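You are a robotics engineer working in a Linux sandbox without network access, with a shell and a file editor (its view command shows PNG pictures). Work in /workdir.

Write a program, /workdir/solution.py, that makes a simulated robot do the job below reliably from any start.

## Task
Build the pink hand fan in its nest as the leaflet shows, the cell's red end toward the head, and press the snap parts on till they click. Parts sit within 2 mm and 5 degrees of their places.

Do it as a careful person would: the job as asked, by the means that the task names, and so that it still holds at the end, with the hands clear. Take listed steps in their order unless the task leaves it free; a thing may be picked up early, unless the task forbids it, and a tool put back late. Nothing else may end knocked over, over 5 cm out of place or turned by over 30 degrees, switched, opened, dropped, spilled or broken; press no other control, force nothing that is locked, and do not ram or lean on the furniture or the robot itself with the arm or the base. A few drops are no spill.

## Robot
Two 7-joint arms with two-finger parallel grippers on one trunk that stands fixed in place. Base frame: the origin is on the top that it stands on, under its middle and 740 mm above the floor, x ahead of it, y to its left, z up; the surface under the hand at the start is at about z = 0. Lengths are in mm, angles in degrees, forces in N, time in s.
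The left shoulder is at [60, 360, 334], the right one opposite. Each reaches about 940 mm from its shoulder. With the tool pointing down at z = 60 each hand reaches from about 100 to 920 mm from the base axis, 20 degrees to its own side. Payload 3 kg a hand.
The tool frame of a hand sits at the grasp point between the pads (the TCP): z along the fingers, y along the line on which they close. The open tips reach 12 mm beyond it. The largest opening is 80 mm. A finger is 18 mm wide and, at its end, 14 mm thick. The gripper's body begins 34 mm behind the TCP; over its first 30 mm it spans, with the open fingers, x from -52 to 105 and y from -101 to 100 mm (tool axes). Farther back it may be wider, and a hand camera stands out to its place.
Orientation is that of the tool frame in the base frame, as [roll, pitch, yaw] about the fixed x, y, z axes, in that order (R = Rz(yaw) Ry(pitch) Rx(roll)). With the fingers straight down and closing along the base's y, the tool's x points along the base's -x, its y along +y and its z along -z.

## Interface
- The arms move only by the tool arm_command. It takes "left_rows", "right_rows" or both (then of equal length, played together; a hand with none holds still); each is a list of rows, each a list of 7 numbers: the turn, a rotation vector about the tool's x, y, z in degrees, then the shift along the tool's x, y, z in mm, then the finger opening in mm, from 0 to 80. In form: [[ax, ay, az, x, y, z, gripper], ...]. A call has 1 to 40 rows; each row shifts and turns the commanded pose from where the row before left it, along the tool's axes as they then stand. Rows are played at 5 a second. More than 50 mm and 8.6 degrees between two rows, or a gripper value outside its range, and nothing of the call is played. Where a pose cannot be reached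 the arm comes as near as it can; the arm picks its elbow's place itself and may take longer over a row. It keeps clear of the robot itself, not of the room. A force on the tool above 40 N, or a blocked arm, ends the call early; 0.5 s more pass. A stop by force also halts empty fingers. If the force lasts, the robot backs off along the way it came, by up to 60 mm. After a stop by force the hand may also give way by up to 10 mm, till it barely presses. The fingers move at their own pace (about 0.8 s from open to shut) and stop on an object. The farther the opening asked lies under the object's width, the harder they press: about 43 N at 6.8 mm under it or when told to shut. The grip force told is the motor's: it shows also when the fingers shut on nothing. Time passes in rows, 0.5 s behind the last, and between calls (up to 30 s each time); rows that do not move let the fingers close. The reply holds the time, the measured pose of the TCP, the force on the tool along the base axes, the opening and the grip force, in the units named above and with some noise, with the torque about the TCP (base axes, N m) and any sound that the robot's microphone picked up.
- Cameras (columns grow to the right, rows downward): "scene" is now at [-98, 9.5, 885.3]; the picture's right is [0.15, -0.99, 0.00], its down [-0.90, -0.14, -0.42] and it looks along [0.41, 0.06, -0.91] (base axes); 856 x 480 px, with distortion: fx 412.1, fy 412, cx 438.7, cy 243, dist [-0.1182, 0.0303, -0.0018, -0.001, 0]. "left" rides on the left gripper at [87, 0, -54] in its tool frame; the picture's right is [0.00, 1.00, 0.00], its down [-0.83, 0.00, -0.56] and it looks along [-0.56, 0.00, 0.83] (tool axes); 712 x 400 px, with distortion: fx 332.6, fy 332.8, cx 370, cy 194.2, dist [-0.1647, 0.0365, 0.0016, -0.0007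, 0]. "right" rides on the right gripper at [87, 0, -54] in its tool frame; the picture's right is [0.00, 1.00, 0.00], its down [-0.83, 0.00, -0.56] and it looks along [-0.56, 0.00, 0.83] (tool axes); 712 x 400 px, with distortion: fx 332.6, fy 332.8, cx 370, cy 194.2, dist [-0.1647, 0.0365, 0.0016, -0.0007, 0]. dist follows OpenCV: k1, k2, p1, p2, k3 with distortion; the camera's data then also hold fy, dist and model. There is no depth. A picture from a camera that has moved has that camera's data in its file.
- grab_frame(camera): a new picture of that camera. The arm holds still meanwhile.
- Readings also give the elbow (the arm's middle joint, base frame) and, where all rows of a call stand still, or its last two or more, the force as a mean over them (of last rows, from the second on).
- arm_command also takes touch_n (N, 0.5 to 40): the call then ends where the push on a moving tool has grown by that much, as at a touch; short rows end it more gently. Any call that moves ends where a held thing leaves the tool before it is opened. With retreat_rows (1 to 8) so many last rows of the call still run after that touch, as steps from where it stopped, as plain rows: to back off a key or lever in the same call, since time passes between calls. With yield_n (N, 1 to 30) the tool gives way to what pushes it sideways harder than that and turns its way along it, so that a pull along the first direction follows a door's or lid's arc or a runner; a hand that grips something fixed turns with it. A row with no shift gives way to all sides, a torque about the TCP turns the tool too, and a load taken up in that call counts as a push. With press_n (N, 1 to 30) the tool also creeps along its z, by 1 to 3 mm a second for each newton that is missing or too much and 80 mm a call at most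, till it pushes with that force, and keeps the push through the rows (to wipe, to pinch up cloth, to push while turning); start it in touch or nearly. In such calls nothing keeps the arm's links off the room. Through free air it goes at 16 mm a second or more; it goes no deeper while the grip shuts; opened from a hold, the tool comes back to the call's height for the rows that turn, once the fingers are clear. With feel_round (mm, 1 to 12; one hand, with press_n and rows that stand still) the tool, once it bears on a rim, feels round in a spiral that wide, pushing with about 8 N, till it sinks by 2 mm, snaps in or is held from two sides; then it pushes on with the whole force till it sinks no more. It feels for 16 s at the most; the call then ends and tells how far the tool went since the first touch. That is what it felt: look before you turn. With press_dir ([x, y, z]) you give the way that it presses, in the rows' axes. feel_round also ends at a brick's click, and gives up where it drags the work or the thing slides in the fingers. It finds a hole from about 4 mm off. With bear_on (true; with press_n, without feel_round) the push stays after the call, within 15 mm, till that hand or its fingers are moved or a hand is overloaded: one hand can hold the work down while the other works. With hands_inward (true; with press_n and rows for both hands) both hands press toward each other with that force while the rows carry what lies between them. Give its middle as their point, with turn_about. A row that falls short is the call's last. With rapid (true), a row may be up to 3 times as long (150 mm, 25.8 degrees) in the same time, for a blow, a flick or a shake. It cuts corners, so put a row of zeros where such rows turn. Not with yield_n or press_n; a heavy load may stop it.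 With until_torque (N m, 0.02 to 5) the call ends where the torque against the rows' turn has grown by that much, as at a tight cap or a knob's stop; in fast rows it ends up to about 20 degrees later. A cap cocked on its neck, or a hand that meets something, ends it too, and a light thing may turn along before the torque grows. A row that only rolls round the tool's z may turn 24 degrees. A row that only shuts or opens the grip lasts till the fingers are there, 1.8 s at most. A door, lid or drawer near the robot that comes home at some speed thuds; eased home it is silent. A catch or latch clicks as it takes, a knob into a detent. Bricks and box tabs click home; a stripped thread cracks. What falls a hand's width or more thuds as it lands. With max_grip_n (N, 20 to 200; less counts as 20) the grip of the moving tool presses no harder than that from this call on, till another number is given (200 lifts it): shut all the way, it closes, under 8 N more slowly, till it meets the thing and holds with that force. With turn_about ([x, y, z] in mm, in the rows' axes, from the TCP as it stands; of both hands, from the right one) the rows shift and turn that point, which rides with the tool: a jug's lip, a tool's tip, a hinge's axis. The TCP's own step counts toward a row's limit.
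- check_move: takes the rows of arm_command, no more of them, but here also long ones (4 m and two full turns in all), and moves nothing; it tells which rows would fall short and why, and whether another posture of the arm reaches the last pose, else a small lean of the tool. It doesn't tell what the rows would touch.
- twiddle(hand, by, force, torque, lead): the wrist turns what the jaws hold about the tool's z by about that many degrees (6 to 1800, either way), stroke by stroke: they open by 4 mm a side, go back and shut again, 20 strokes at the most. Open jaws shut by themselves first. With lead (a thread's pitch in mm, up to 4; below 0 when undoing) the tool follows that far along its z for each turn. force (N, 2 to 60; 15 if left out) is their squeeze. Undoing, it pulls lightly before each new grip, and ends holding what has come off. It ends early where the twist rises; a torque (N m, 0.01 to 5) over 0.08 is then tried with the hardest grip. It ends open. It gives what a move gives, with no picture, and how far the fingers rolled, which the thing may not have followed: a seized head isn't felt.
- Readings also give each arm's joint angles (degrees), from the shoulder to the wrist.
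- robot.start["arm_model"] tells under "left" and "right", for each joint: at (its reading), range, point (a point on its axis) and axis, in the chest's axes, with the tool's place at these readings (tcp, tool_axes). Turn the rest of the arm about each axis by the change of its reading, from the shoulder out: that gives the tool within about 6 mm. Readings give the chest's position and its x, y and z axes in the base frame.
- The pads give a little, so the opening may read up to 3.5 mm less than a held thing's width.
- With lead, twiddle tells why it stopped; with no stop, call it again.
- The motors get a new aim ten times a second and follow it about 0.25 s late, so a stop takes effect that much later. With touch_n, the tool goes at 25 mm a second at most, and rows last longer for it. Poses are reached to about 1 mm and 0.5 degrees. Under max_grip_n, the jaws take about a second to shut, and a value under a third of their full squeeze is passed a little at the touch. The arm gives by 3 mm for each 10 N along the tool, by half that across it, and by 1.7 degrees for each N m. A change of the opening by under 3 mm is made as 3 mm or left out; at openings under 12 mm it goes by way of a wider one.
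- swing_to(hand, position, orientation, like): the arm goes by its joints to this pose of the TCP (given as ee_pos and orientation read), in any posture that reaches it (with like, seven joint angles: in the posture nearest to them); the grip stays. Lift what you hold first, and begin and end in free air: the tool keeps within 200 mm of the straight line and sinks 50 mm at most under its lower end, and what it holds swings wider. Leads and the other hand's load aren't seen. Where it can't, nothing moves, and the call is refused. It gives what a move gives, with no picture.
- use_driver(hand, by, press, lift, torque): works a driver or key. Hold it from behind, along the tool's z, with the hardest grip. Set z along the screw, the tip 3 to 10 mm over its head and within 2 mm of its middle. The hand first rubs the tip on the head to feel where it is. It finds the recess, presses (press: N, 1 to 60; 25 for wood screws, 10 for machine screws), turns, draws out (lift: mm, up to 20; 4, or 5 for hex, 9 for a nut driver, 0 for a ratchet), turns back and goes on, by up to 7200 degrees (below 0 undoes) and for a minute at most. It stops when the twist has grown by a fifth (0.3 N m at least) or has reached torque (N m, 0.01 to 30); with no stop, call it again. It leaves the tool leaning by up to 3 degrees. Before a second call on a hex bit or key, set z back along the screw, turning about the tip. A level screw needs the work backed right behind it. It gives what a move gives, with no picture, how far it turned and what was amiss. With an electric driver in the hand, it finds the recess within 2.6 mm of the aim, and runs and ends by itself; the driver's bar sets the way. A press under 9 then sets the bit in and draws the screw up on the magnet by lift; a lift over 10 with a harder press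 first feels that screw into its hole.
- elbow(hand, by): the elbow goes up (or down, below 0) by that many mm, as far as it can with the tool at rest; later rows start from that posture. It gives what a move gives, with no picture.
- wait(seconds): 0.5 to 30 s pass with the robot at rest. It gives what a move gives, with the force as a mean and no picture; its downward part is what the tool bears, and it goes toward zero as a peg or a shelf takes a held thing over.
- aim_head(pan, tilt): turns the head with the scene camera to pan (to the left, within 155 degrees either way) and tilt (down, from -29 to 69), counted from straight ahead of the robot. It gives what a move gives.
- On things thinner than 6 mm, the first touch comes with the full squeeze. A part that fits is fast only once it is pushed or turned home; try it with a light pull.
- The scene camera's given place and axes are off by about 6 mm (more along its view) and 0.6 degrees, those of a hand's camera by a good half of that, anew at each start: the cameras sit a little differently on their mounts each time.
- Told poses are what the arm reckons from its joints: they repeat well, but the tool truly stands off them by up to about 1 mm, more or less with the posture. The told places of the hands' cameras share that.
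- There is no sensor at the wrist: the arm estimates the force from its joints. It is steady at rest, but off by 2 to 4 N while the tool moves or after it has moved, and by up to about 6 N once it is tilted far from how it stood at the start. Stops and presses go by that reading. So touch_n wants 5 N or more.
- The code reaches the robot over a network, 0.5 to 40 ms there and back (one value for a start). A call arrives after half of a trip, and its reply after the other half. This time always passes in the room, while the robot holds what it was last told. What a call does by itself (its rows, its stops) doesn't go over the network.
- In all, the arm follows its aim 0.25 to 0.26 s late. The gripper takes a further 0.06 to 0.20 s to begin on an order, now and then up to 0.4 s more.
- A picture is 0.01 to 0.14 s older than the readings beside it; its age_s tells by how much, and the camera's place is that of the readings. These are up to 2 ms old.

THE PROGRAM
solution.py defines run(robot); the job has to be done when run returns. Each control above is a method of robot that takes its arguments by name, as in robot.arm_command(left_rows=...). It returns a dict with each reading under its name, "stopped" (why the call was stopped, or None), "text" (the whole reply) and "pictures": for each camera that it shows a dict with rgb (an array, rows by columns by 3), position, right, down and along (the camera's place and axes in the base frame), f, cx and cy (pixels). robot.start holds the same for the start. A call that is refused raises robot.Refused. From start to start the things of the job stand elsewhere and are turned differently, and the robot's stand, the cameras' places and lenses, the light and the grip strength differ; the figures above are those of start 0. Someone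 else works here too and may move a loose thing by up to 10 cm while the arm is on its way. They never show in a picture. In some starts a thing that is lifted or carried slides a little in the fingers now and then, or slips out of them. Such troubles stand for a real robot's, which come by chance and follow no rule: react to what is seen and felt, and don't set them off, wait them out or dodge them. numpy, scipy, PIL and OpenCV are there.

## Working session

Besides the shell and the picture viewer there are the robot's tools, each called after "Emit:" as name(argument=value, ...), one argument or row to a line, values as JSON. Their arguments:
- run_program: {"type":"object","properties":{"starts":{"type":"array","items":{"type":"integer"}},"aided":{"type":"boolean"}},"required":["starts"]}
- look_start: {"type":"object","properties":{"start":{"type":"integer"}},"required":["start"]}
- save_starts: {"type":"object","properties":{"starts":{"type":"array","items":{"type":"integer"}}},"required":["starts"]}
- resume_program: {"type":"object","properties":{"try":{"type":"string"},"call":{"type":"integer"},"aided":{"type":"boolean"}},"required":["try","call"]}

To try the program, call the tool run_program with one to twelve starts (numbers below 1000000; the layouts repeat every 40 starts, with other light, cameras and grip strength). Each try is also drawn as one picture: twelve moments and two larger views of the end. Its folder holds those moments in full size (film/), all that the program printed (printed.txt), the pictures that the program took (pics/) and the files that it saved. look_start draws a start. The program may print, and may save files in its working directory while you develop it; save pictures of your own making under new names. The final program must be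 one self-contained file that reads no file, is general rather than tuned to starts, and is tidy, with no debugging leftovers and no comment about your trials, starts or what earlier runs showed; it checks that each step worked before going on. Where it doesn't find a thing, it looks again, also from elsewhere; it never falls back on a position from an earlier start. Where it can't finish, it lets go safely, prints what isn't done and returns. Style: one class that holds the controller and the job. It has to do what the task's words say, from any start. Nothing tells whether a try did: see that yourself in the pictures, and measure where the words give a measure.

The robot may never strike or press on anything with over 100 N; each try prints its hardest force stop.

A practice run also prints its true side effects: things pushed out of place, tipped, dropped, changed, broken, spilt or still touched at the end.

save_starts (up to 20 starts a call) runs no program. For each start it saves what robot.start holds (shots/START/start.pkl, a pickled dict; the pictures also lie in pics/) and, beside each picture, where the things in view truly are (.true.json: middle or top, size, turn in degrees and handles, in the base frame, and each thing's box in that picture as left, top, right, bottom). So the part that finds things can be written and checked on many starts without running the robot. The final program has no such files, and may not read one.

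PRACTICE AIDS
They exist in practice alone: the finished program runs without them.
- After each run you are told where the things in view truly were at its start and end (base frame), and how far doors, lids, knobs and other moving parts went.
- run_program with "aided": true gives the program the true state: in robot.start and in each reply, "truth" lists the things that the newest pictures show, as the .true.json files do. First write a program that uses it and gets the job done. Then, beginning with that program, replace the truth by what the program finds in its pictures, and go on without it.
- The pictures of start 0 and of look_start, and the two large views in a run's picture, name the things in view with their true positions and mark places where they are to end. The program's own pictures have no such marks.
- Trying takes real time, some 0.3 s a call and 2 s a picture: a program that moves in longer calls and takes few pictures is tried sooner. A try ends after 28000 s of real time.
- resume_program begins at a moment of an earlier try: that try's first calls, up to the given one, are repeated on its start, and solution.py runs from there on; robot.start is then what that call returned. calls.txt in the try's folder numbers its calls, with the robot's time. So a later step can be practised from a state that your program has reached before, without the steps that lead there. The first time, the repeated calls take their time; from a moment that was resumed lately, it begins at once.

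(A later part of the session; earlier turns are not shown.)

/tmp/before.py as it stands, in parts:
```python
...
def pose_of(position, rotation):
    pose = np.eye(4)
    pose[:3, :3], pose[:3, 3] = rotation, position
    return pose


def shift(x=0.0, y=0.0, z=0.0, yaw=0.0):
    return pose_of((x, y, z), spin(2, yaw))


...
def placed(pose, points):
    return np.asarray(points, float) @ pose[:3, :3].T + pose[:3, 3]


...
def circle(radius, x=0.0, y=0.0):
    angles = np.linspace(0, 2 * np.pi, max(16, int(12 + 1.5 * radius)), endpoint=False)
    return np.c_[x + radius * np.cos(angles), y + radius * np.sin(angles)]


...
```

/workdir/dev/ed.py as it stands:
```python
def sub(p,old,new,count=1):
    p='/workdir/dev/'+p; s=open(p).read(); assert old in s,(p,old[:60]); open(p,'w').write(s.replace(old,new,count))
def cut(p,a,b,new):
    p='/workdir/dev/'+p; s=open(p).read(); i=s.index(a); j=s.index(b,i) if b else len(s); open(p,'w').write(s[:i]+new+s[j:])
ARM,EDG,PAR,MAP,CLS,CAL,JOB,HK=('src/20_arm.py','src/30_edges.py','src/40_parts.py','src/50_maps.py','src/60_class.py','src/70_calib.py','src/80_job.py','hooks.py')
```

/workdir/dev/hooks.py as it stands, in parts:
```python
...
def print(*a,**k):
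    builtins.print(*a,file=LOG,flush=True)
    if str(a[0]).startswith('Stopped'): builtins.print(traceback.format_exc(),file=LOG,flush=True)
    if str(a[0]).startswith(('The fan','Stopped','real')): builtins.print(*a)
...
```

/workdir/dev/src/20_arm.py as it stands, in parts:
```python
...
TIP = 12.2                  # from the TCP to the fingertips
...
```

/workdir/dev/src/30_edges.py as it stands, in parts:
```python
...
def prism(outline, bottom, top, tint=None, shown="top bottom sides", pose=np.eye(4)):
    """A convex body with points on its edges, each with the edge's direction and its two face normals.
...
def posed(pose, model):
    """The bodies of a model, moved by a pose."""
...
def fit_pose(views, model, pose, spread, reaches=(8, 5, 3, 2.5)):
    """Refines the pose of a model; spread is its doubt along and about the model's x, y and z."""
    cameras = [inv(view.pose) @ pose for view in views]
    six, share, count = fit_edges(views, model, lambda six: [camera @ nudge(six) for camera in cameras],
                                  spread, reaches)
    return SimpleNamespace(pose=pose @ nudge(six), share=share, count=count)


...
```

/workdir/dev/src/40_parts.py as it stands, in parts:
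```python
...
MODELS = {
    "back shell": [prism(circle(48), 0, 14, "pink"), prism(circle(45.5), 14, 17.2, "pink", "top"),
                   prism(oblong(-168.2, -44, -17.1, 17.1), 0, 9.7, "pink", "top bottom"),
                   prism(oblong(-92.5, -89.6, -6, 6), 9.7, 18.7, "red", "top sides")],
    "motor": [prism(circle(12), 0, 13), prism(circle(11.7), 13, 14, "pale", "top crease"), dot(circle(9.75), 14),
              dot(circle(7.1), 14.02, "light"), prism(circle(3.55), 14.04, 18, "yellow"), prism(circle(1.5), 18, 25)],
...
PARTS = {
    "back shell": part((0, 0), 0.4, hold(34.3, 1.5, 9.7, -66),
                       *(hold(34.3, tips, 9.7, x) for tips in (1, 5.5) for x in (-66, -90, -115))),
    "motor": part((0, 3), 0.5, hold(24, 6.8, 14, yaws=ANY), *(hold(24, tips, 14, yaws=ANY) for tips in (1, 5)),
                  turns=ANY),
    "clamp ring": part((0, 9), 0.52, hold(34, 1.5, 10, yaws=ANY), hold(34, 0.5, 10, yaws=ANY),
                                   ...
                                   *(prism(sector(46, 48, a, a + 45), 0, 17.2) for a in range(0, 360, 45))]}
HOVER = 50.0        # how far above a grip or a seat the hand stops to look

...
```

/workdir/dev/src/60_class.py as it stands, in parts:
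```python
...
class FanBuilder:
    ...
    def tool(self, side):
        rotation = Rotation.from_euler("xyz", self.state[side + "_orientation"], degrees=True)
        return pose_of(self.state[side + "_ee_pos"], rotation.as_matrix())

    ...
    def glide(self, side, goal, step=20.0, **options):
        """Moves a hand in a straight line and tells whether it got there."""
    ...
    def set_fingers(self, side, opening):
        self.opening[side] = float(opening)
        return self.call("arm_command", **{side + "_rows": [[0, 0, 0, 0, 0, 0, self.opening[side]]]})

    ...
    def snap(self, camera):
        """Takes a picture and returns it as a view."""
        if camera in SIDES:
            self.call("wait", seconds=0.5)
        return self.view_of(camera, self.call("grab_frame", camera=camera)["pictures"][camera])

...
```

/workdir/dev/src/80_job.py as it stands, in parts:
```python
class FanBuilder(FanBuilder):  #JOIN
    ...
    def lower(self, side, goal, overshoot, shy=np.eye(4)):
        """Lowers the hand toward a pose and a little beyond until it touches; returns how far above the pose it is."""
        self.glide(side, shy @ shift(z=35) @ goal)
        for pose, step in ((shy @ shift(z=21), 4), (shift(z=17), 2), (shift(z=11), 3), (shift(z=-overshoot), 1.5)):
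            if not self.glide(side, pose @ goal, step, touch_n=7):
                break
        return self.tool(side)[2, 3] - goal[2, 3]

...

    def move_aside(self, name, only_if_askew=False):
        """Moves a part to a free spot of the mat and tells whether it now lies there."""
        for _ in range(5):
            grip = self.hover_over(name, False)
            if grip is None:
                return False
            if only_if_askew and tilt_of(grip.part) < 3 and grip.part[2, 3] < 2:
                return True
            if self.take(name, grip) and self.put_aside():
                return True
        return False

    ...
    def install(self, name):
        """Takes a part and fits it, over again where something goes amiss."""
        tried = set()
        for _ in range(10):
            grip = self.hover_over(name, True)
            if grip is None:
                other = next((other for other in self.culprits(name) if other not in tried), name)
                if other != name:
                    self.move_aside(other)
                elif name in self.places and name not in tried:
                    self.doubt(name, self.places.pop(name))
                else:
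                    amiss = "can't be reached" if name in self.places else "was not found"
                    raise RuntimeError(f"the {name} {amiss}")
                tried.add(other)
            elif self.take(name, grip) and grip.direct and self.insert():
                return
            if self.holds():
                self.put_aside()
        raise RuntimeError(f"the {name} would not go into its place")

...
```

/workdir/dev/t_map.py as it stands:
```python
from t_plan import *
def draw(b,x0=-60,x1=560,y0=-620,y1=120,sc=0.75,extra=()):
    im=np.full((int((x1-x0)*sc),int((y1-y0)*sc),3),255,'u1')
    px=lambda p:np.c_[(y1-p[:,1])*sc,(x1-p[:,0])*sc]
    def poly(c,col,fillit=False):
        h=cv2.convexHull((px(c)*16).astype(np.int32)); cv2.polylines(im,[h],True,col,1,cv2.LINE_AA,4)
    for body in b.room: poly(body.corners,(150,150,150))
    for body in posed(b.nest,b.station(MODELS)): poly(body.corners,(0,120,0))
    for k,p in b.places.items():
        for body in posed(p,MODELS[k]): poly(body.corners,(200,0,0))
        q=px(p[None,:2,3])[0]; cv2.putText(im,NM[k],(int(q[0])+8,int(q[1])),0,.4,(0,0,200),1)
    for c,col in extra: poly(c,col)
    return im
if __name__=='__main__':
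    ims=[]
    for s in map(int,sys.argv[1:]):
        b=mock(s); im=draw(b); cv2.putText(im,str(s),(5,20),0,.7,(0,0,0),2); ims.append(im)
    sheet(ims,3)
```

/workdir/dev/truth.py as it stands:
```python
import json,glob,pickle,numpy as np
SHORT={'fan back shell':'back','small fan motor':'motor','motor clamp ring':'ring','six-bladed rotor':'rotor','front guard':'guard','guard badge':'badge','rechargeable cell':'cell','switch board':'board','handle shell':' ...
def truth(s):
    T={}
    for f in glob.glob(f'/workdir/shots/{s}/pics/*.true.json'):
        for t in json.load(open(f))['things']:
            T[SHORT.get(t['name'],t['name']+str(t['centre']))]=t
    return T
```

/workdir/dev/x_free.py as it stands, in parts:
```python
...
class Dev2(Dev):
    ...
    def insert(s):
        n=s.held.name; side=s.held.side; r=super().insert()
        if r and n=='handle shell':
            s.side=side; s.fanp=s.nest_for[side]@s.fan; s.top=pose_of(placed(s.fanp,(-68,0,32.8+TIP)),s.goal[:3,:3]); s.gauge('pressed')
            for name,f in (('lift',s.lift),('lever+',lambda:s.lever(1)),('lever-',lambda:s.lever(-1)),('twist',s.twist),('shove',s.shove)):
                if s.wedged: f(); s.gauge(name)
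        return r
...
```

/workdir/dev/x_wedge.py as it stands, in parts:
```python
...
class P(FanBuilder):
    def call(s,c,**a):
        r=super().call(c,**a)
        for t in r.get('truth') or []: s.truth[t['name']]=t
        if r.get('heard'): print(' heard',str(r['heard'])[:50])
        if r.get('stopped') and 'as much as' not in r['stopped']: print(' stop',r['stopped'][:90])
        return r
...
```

```bash
cd /workdir; tail -60 runs/071_start307/log.txt | cut -c1-220; cat dev/t_r67.py | head -30; cat dev/replay.py; cat dev/lib.py
```

```text
 grip back shell None 0.4
 fit back shell [467.59 556.41   5.65] 88 tilt 6 0.91 203
 sure back shell [467.59 556.41   5.65] 20 ([466.0, 497.0, 22.0], 6)
 grip back shell None 0.5
 fit back shell [467.75 556.41   5.7 ] 88 tilt 6 0.93 208
 sure back shell [467.75 556.41   5.7 ] 21 ([466.0, 497.0, 22.0], 6)
 grip back shell None 0.4
--- move aside handle shell {}
 grip handle shell None 1.0
  swing left [442. 472. 117.] [  1.   1. -17. 157.   1.  22. -17.] [-22.  -0.  22.   0.  -2.  -0.   1.] None
 fit handle shell [476.96 439.02   0.46] -92 tilt 27 0.71 64
 fit handle shell [475.95 461.55   1.38] 87 tilt 31 0.63 57
 fit handle shell [475.86 417.42  -1.99] 88 tilt 7 0.56 50
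 unsure handle shell [475.86 417.42  -1.99] 22 ([156.0, 691.0, 9.0], 0)
 grip handle shell None 1.9
 fit handle shell [474.31 446.64   4.63] 89 tilt 31 0.77 69
 fit handle shell [476.78 421.06   1.39] 89 tilt 25 0.52 47
 fit handle shell [461.42 530.07   2.32] 111 tilt 15 0.29 26
 unsure handle shell False 23 ([156.0, 691.0, 9.0], 0)
 search handle shell
survey 132 shell(468,556) guard(511,818) rotor(555,118) badge(165,140) rest(207,266) ring(355,18) button(347,248) cell(429,214) board(313,130)
 fit handle shell [476.09 445.22  -4.81] 88 tilt 9 0.77 69
 search -> True
 grip handle shell None 2.0
 fit handle shell [474.52 440.81   4.98] -91 tilt 31 0.71 64
 fit handle shell [474.54 440.82   4.95] -91 tilt 31 0.71 64
 fit handle shell [449.55 532.24  -0.24] 116 tilt 19 0.24 22
 unsure handle shell False 26 ([156.0, 691.0, 9.0], 0)
 search handle shell
survey 141 shell(468,556) guard(509,816) rotor(555,118) badge(165,140) rest(207,266) ring(355,18) button(347,248) cell(429,214) board(313,130)
 fit handle shell [460.48 447.69  14.72] -92 tilt 21 0.74 67
 search -> True
 grip handle shell ('left', 223, 'aside', 49, 88, 10, '', '', '', [-35, 9, 20, 161, 0, 1, 73]) 1.1
 fit handle shell [465.18 451.06   6.63] 88 tilt 7 0.7 63
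 fit handle shell [465.17 450.96   6.81] 88 tilt 7 0.69 62
 unsure handle shell [465.17 450.96   6.81] 29 ([156.0, 691.0, 9.0], 0)
 grip handle shell None 1.0
 grip back shell None 0.4
 fit back shell [467.82 556.27   6.15] 88 tilt 6 0.91 204
 sure back shell [467.82 556.27   6.15] 30 ([466.0, 497.0, 22.0], 6)
 grip back shell None 0.5
 fit back shell [467.73 556.48   5.57] 88 tilt 6 0.91 202
 sure back shell [467.73 556.48   5.57] 32 ([466.0, 497.0, 22.0], 6)
 grip back shell None 0.4
 fit back shell [467.67 556.5    5.58] 88 tilt 6 0.91 204
 sure back shell [467.67 556.5    5.58] 33 ([466.0, 497.0, 22.0], 6)
 grip back shell None 0.4
Stopped: the back shell can't be reached. Not fitted: back shell, motor, clamp ring, rotor, front guard, badge, cell, switch board, handle shell, push button.
Traceback (most recent call last):
  File "solution.py", line 1850, in build
    self.install(name)
    ~~~~~~~~~~~~^^^^^^
  File "solution.py", line 1917, in install
    def install(s,n): print('=====',n,s.n,s.state['time']); super().install(n)
                                                            ~~~~~~~~~~~~~~~^^^
  File "solution.py", line 1831, in install
    raise RuntimeError(f"the {name} {amiss}")
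RuntimeError: the back shell can't be reached

real 515 cpu 148
from replay import *
S=load('024_start67'); i=[k for k,v in enumerate(S) if v.tag=='hover cell' and 'badge' in v.built][0]
b,S=replay('024_start67',i); print(list(b.nest_for),b.built)
name='cell'
for side in SIDES:
  for yaw in (0,180):
    ih=inv(main_grip(name,yaw)); goal=b.nest@b.fan@PARTS[name].seat@inv(ih); it=np.r_[HAND_BALLS,finger_balls(18)]
    P=postures(side,shift(z=HOVER)@goal,3); Q=postures(side,goal,3)
    print(side,yaw,len(P),len(Q),b.seat_plan(side,name,ih)[:2])
    if len(P):
        c,r=arm_balls(side,P[np.argsort(strain(P))[:3]],it); g=b.gaps(c,r,b.obstacles(name)); print(P[np.argsort(strain(P))[:3]].round(),g.min(1),c[0,g[0].argmin()],r[g[0].argmin()],clearance(c,r,COLUMNS).min(1))
side='left'
for yaw in (0,180):
    ih=inv(main_grip(name,yaw)); goal=b.nest@b.fan@PARTS[name].seat@inv(ih)
    P=postures(side,shift(z=HOVER)@goal,3); Q=postures(side,goal,3); D=cdist(P,Q); o=np.argsort(strain(P))[:4]
    print(goal[:3,3]); 
    for i in o: print(P[i].round(),Q[D[i].argmin()].round(),D[i].min().round())
    c,r=arm_balls(side,P[o],it); print((c[...,2]-r)[:,r>=60].min(1), b.gaps(c,r,b.obstacles(name)).min(1))
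    print(b.posture_for(side,[shift(z=HOVER)@goal,goal],b.obstacles(name),it))
from t_map import *
def replay(run,i):
    """The builder as it stood at shot i."""
    S=load(run); s=int(run.split('start')[1])%40; d=pickle.load(open(f'/workdir/shots/{s}/start.pkl','rb')); b=FanBuilder(SimpleNamespace(start=d))
    i%=len(S); v=S[i]
    for side in SIDES: b.state[side+'_joint angles']=PARKED; b.nest_for[side]=v.nest
    if hasattr(v,'flat'):
        b.room=v.room; b.leaflet=v.leaflet; b.nest_for=v.nest_for; b.flat=np.unpackbits(v.flat)[:np.prod(MAP_SHAPE)].reshape(MAP_SHAPE)>0; b.nest=v.nest; b.places=dict(v.places); b.built=list(v.built); b.fan=v.fan
        unknown=cv2.morphologyEx((~b.flat).astype(np.uint8),cv2.MORPH_OPEN,np.ones((5,5))); b.clutter=CELL*cv2.distanceTransform(1-unknown,cv2.DIST_L2,5)
        return b,S
    for k,u in enumerate(S[:i+1]):
        if u.tag=='nest' or u.held: continue
        w=S[min(k+1,i)]; b.nest=w.nest; b.places=dict(w.places); b.built=list(w.built); b.fan=w.fan
        if u.camera=='scene': b.find_room(u); b.flat=footprints()
        b.carve(u)
    b.places=dict(v.places); b.built=list(v.built); b.fan=v.fan
    return b,S
def around(b,p,r=200,sc=1.5):
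    im=draw(b,p[0]-r,p[0]+r,p[1]-r,p[1]+r,sc); g=np.indices(im.shape[:2]).transpose(1,2,0)/sc
    row,col=map_cells(np.dstack([p[0]+r-g[...,0],p[1]+r-g[...,1]])); im[b.clutter[row,col]==0]//=2; return im
def why(b,name,n=8):
    G=list(b.plain_grips(name))+list(b.leaning_grips(name)); print(len(G),'grips')
    for g in sorted(G,key=lambda g:g.odd)[:n]:
        hand=np.r_[HAND_BALLS,finger_balls(g.width+9)]; P=placed(g.tool,hand[:,:3]); gap=b.gaps(P,hand[:,3],b.obstacles(name)); t=P[:,2]-hand[:,3]+10*(hand[:,2]>-20)
        print(round(g.odd),g.width,g.tool[:3,3],g.tool[:3,2],round(gap.min(),1),hand[gap.argmin()],round(t.min(),1),[round(min(999,b.posture_for(side,[g.tool@shift(z=-HOVER),g.tool],b.obstacles(),hand)[1])) for side in SIDES])
import glob,pickle,json,sys,time
for _f in sorted(glob.glob('/workdir/dev/src/*.py')): exec(compile(open(_f).read(),_f,'exec'))
exec(open('/workdir/dev/tools.py').read())
from truth import *
```

```bash
cd /workdir
cat > /tmp/e.py <<'E'
from ed import *
sub(PAR,'''HOVER = 50.0        # how far above''','''# What shows of the switch's stem above the handle shell, in the frame of the shell's hole.
HOLE, STEM = shift(-68, 0, 27.4), [prism(circle(3), 2.1, 5.4, "light", "top sides")]
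HOVER = 50.0        # how far above''')
sub(JOB,'''    def move_aside(self, name, only_if_askew=False):''','''    def gauge_stem(self, side):
        """The pose of the handle shell's hole, and how far off its middle the switch's stem stands, seen from above."""
        fan, over = self.nest_for[side] @ self.fan, self.tool(side)
        over[:3, 3] = placed(fan @ HOLE, (0, 0, TIP + HOVER + 5))
        self.set_fingers(side, 30)
        self.glide(side, over, 12)
        view, shell = self.snap(side), posed(inv(HOLE) @ PARTS["handle shell"].seat, MODELS["handle shell"])
        hole = fit_pose([view], shell, fan @ HOLE, [1, 1, 0.5, 0.05, 0.05, 0.5], (6, 4, 2.5, 2.5)).pose
        stem = fit_pose([view], STEM, hole, [2, 2, 0.02, 0.01, 0.01, 0.01], (8, 6, 4, 2.5, 2.5)).pose
        return hole, (inv(hole) @ stem)[:2, 3]

    def free_board(self, side):
        """Rocks the switch board up again by its stem, if the handle shell's click has made it sink on its pegs."""
        for angle in (9, 12, -9, 0):
            hole, off = self.gauge_stem(side)
            if norm(off) < 0.9 or not angle:
                break
            self.set_fingers(side, 16)
            self.lower(side, pose_of(placed(hole, (*0.8 * off, TIP)), self.tool(side)[:3, :3]), 1)
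            self.glide(side, shift(z=-2.4) @ self.tool(side), 1.5)
            self.set_fingers(side, 0)
            edge = inv(self.tool(side)) @ hole @ shift(0.8 * off[0] + 9 * np.sign(angle))
            step = (edge[:3, 1] * angle / 6).tolist()
            rows = [[*(way * part for part in step), 0, 0, 0, 0] for way in (1,) * 6 + (-1,) * 6]
            self.call("arm_command", **{side + "_rows": rows}, turn_about=[edge[0, 3], 0, TIP])
            self.set_fingers(side, 16)
            self.glide(side, shift(z=HOVER) @ self.tool(side), 12)
        if norm(off) > 2:
            print("The switch board sits askew on its pegs.")

    def move_aside(self, name, only_if_askew=False):''')
sub(JOB,'''        """Takes a part and fits it, over again where something goes amiss."""''','''        """Takes a part and fits it, over again where something goes amiss. Returns the side of the hand that did."""''')
sub(JOB,'''grip.direct and self.insert():
                return
''','''grip.direct and self.insert():
                return grip.side
''')
sub(JOB,'''                self.install(name)
''','''                side = self.install(name)
                if name == "handle shell":
                    self.free_board(side)
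''')
E
dev/ee; grep -n "TIP" dev/src/20_arm.py | head -5; grep -n "def fit_pose" -A22 dev/src/30_edges.py
```

```text
12:TIP = 12.2                  # from the TCP to the fingertips
72:    one = np.r_[balls((-6, 0, 6), (half + 3, half + 11), (TIP - 3, 0), 3), balls((-4, 4), (half + 17,), (-14,), 7),
166:def fit_pose(views, model, pose, spread, reaches=(8, 5, 3, 2.5)):
167-    """Refines the pose of a model; spread is its doubt along and about the model's x, y and z."""
168-    cameras = [inv(view.pose) @ pose for view in views]
169-    six, share, count = fit_edges(views, model, lambda six: [camera @ nudge(six) for camera in cameras],
170-                                  spread, reaches)
171-    return SimpleNamespace(pose=pose @ nudge(six), share=share, count=count)
172-
173-
174-def edge_field(view):
175-    """For each pixel the direction of its edge as a doubled angle, so that it reads the same on any background."""
176-    smooth = cv2.GaussianBlur(view.rgb, (0, 0), 0.9)
177-    across, down = cv2.Sobel(smooth, -1, 1, 0) / 8, cv2.Sobel(smooth, -1, 0, 1) / 8
178-    field = np.dstack([(across ** 2 - down ** 2).sum(2), 2 * (across * down).sum(2)])
179-    return field / ((across ** 2 + down ** 2).sum(2, keepdims=True) + 25)
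180-
181-
182-def shows(view, body):
183-    """How plainly, from 0 to 1, a view shows the edges of a body that is given in the camera's frame."""
184-    point, along = body.edges[:, 0], body.edges[:, 1]
185-    pixels = project(view, point)
186-    across, down = unit(project(view, point + 0.1 * along) - pixels).T
187-    field = cv2.remap(edge_field(view), pixels[None].astype(np.float32), None, cv2.INTER_LINEAR)[0]
188-    return (field[:, 0] * (down ** 2 - across ** 2) - 2 * field[:, 1] * across * down).mean()
```

```bash
cd /workdir; cat > /tmp/e.py <<'E'
from ed import *
cut(JOB,'''    def gauge_stem(self, side):''','''    def move_aside(self, name, only_if_askew=False):''','''    def gauge_stem(self, side, over):
        """The pose of the handle shell's hole, and how far off its middle the switch's stem stands, seen from above."""
        hole = self.nest_for[side] @ self.fan @ HOLE
        self.set_fingers(side, 30)
        self.glide(side, pose_of(placed(hole, (0, 0, TIP + HOVER + 5)), over), 12)
        view, shell = self.snap(side), posed(inv(HOLE) @ PARTS["handle shell"].seat, MODELS["handle shell"])
        hole = fit_pose([view], shell, hole, [1, 1, 0.5, 0.05, 0.05, 0.5], (6, 4, 2.5, 2.5)).pose
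        stem = fit_pose([view], STEM, hole, [2, 2, 0.02, 0.01, 0.01, 0.01], (8, 6, 4, 2.5, 2.5)).pose
        return hole, norm((inv(hole) @ stem)[:2, 3])

    def free_board(self, side):
        """Levers the switch board up by its stem, if the handle shell's click has made it sink on its pegs.

        The fingers bear on the shell, pinch the stem and rock over their own edge.
        """
        over = self.tool(side)[:3, :3]
        hole, off = self.gauge_stem(side, over)
        for angle in (9, 12, -9):
            if off < 0.9:
                return
            self.set_fingers(side, 16)
            self.lower(side, pose_of(placed(hole, (0, 0, TIP)), over), 1)
            self.glide(side, shift(z=-2.4) @ self.tool(side), 1.5)
            self.set_fingers(side, 0)
            ahead, across = hole[:3, :2].T @ over
            rows = [[*(way * angle / 6 * across).tolist(), 0, 0, 0, 0] for way in [1] * 6 + [0] * 3 + [-1] * 6]
            edge = 9 * np.sign(angle) * ahead + (0, 0, TIP)
            self.call("arm_command", **{side + "_rows": rows}, turn_about=edge.tolist())
            hole, off = self.gauge_stem(side, over)
        if off > 2:
            print("The switch board sits askew on its pegs.")

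''')
E
dev/ee; cat dev/ed.py; cat dev/mkresume.py; cat dev/x_wedge3.py | head -40; grep -n "" runs/071_start310/calls.txt | tail -75 | cut -c1-150 | head -45
```

```text
def sub(p,old,new,count=1):
    p='/workdir/dev/'+p; s=open(p).read(); assert old in s,(p,old[:60]); open(p,'w').write(s.replace(old,new,count))
def cut(p,a,b,new):
    p='/workdir/dev/'+p; s=open(p).read(); i=s.index(a); j=s.index(b,i) if b else len(s); open(p,'w').write(s[:i]+new+s[j:])
ARM,EDG,PAR,MAP,CLS,CAL,JOB,HK=('src/20_arm.py','src/30_edges.py','src/40_parts.py','src/50_maps.py','src/60_class.py','src/70_calib.py','src/80_job.py','hooks.py')
"""mkresume.py RUN TAG [K] [STOP_AFTER]: hook that restores the state at the K-th shot with that tag and goes on"""
from lib import *
S=load(sys.argv[1]); k=int(sys.argv[3]) if len(sys.argv)>3 else 0; i=[i for i,v in enumerate(S) if v.tag==sys.argv[2]][k]; v=S[i]
last=sys.argv[4] if len(sys.argv)>4 else 'push button'
mount={c:[u for u in S[:i+1] if u.camera==c][-1].mount.tolist() for c in ('left','right','scene')}
log=open(glob.glob(f'/workdir/runs/{sys.argv[1]}*/log.txt')[0]).read()
import re
gains={m[1]:[float(x) for x in m[2].split()] for m in re.finditer(r'calib (\w+) .*\[([^\]]*)\] [\d.]+\n',log)}
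open('resume.py','w').write(f'''
class Resumed(Dev):
    def get_bearings(s):
        s.mount={{c:np.array(m) for c,m in {mount}.items()}}; s.gains.update({{c:np.array(g) for c,g in {gains}.items()}})
        s.nest=np.array({v.nest.tolist()}); s.nest_for={{c:np.array(m) for c,m in { {c:m.tolist() for c,m in v.nest_for.items()} }.items()}}; s.fan=np.array({v.fan.tolist()}); s.built={v.built}
        s.opening={{c:float(min(80,round(s.state[c+'_grip_width']))) for c in SIDES}}
        s.places={{n:np.array(p) for n,p in { {n:p.tolist() for n,p in v.places.items()} }.items()}}
        s.room=[solid(np.array(c)) for c in {[b.corners.round(1).tolist() for b in v.room]}]; s.leaflet=np.array({v.leaflet.tolist()})
        for c in SIDES: s.park(c)
        view=s.snap('scene'); s.find_nest(view,s.nest[:3,3],50)
    def rise(s,side): pass
    def calibrate(s,side): pass
    def clear_the_way(s): PREPARE(s)
    def install(s,n):
        if n not in s.built and list(PARTS).index(n)<=list(PARTS).index({last!r}): super().install(n)
def PREPARE(s): pass
def run(robot):
    start=dict(robot.start); pics={{}}
    for c in ('left','right','scene'):
        r=robot.grab_frame(camera=c); pics.update(r['pictures']); start.update(r)
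    start['pictures']=pics
    class R:
        def __getattr__(s,k): return start if k=='start' else getattr(robot,k)
    x=Resumed(R()); t=time.time()
    try: x.build()
    finally: pickle.dump(x.shots,open('shots.pkl','wb')); print('real',round(time.time()-t),'cpu',round(time.process_time()))
''')
print(v.built,v.time,gains)
ALWAYS=False
def grab(s,load):
    side=s.side; top=shift(*(s.off*0.8),0)@s.top@shift(z=32.8-27.4); s.set_fingers(side,16); rest=s.force(side)[2]
    s.lower(side,top,1); at=s.tool(side)
    at=shift(z=-load/3.3 if load else 0.7)@at; s.glide(side,at,1.5); s.set_fingers(side,0); s.aim[side]=at
    return at
def go(s,poses):
    log=[]
    for p in poses:
        s.glide(s.side,p,1.0); s.aim[s.side]=p; log.append(s.force(s.side).round().astype(int).tolist())
    print('   ',s.state[s.side+'_grip_width'],log); s.set_fingers(s.side,16)
def lever(s,sign):
    at=grab(s,10); P=placed(at,(0,0,TIP))+(9*sign,0,0)
    go(s,[shift(*P)@nudge(np.r_[0,0,0,0,a*sign,0.])@shift(*-P)@at for a in (2.5,5,7.5,3,0)])
def lift(s):
    at=grab(s,0); go(s,[shift(z=z)@at for z in (2,4,0)])
def shove(s):
    at=grab(s,6); d=-s.off/norm(s.off); go(s,[shift(*d*k,0)@at for k in (2,3.5,5,1.5)])
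def twist(s):
    at=grab(s,6); go(s,[at@shift(yaw=a) for a in (5,10,0,-5,-10,0)])
def run(robot):
    s=begin(robot,'left',345.2,29.9); side='left'
    top=shift(-40.5+np.random.uniform(-3,3),0,0)@s.top@shift(z=32.8-27.2); rest=s.force(side)[2]
    s.set_fingers(side,0); s.lower(side,top,1); s.press(side,33,top[2,3]-3,rest); s.glide(side,shift(z=HOVER)@top,12)
    s.gauge('pressed')
    for name,f in (('lift',lift),('lever+',lambda s:lever(s,1)),('lever-',lambda s:lever(s,-1)),('twist',twist),('shove',shove)):
        if s.wedged or ALWAYS: f(s); s.gauge(name)
432:432 566.5 s arm_command
433:433 567.6 s arm_command
434:434 568.7 s arm_command
435:435 570.0 s arm_command
436:436 571.0 s wait
437:437 571.0 s grab_frame
438:438 571.9 s arm_command
439:439 572.8 s arm_command
440:440 574.1 s arm_command
441:441 575.0 s arm_command
442:442 576.1 s arm_command
443:443 578.6 s arm_command
444:444 579.3 s arm_command
445:445 580.2 s arm_command
446:446 581.1 s arm_command
447:447 582.0 s arm_command
448:448 583.3 s arm_command
449:449 584.2 s arm_command
450:450 585.1 s arm_command
451:451 586.6 s arm_command
452:452 587.6 s wait
453:453 587.6 s grab_frame
454:454 588.5 s arm_command
455:455 589.5 s arm_command
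456:456 590.8 s arm_command
457:457 591.9 s arm_command
458:458 593.0 s arm_command
459:459 595.3 s arm_command
460:460 596.2 s arm_command
461:461 597.3 s arm_command
462:462 598.3 s arm_command
463:463 599.0 s arm_command
464:464 599.7 s arm_command
465:465 600.6 s arm_command
466:466 601.6 s arm_command
467:467 602.9 s arm_command
468:468 603.8 s arm_command
469:469 605.3 s arm_command
470:470 606.3 s wait
471:471 606.3 s grab_frame
472:472 607.9 s arm_command
473:473 611.1 s swing_to
474:474 614.1 s swing_to
475:475 615.1 s wait
476:476 615.1 s grab_frame
```

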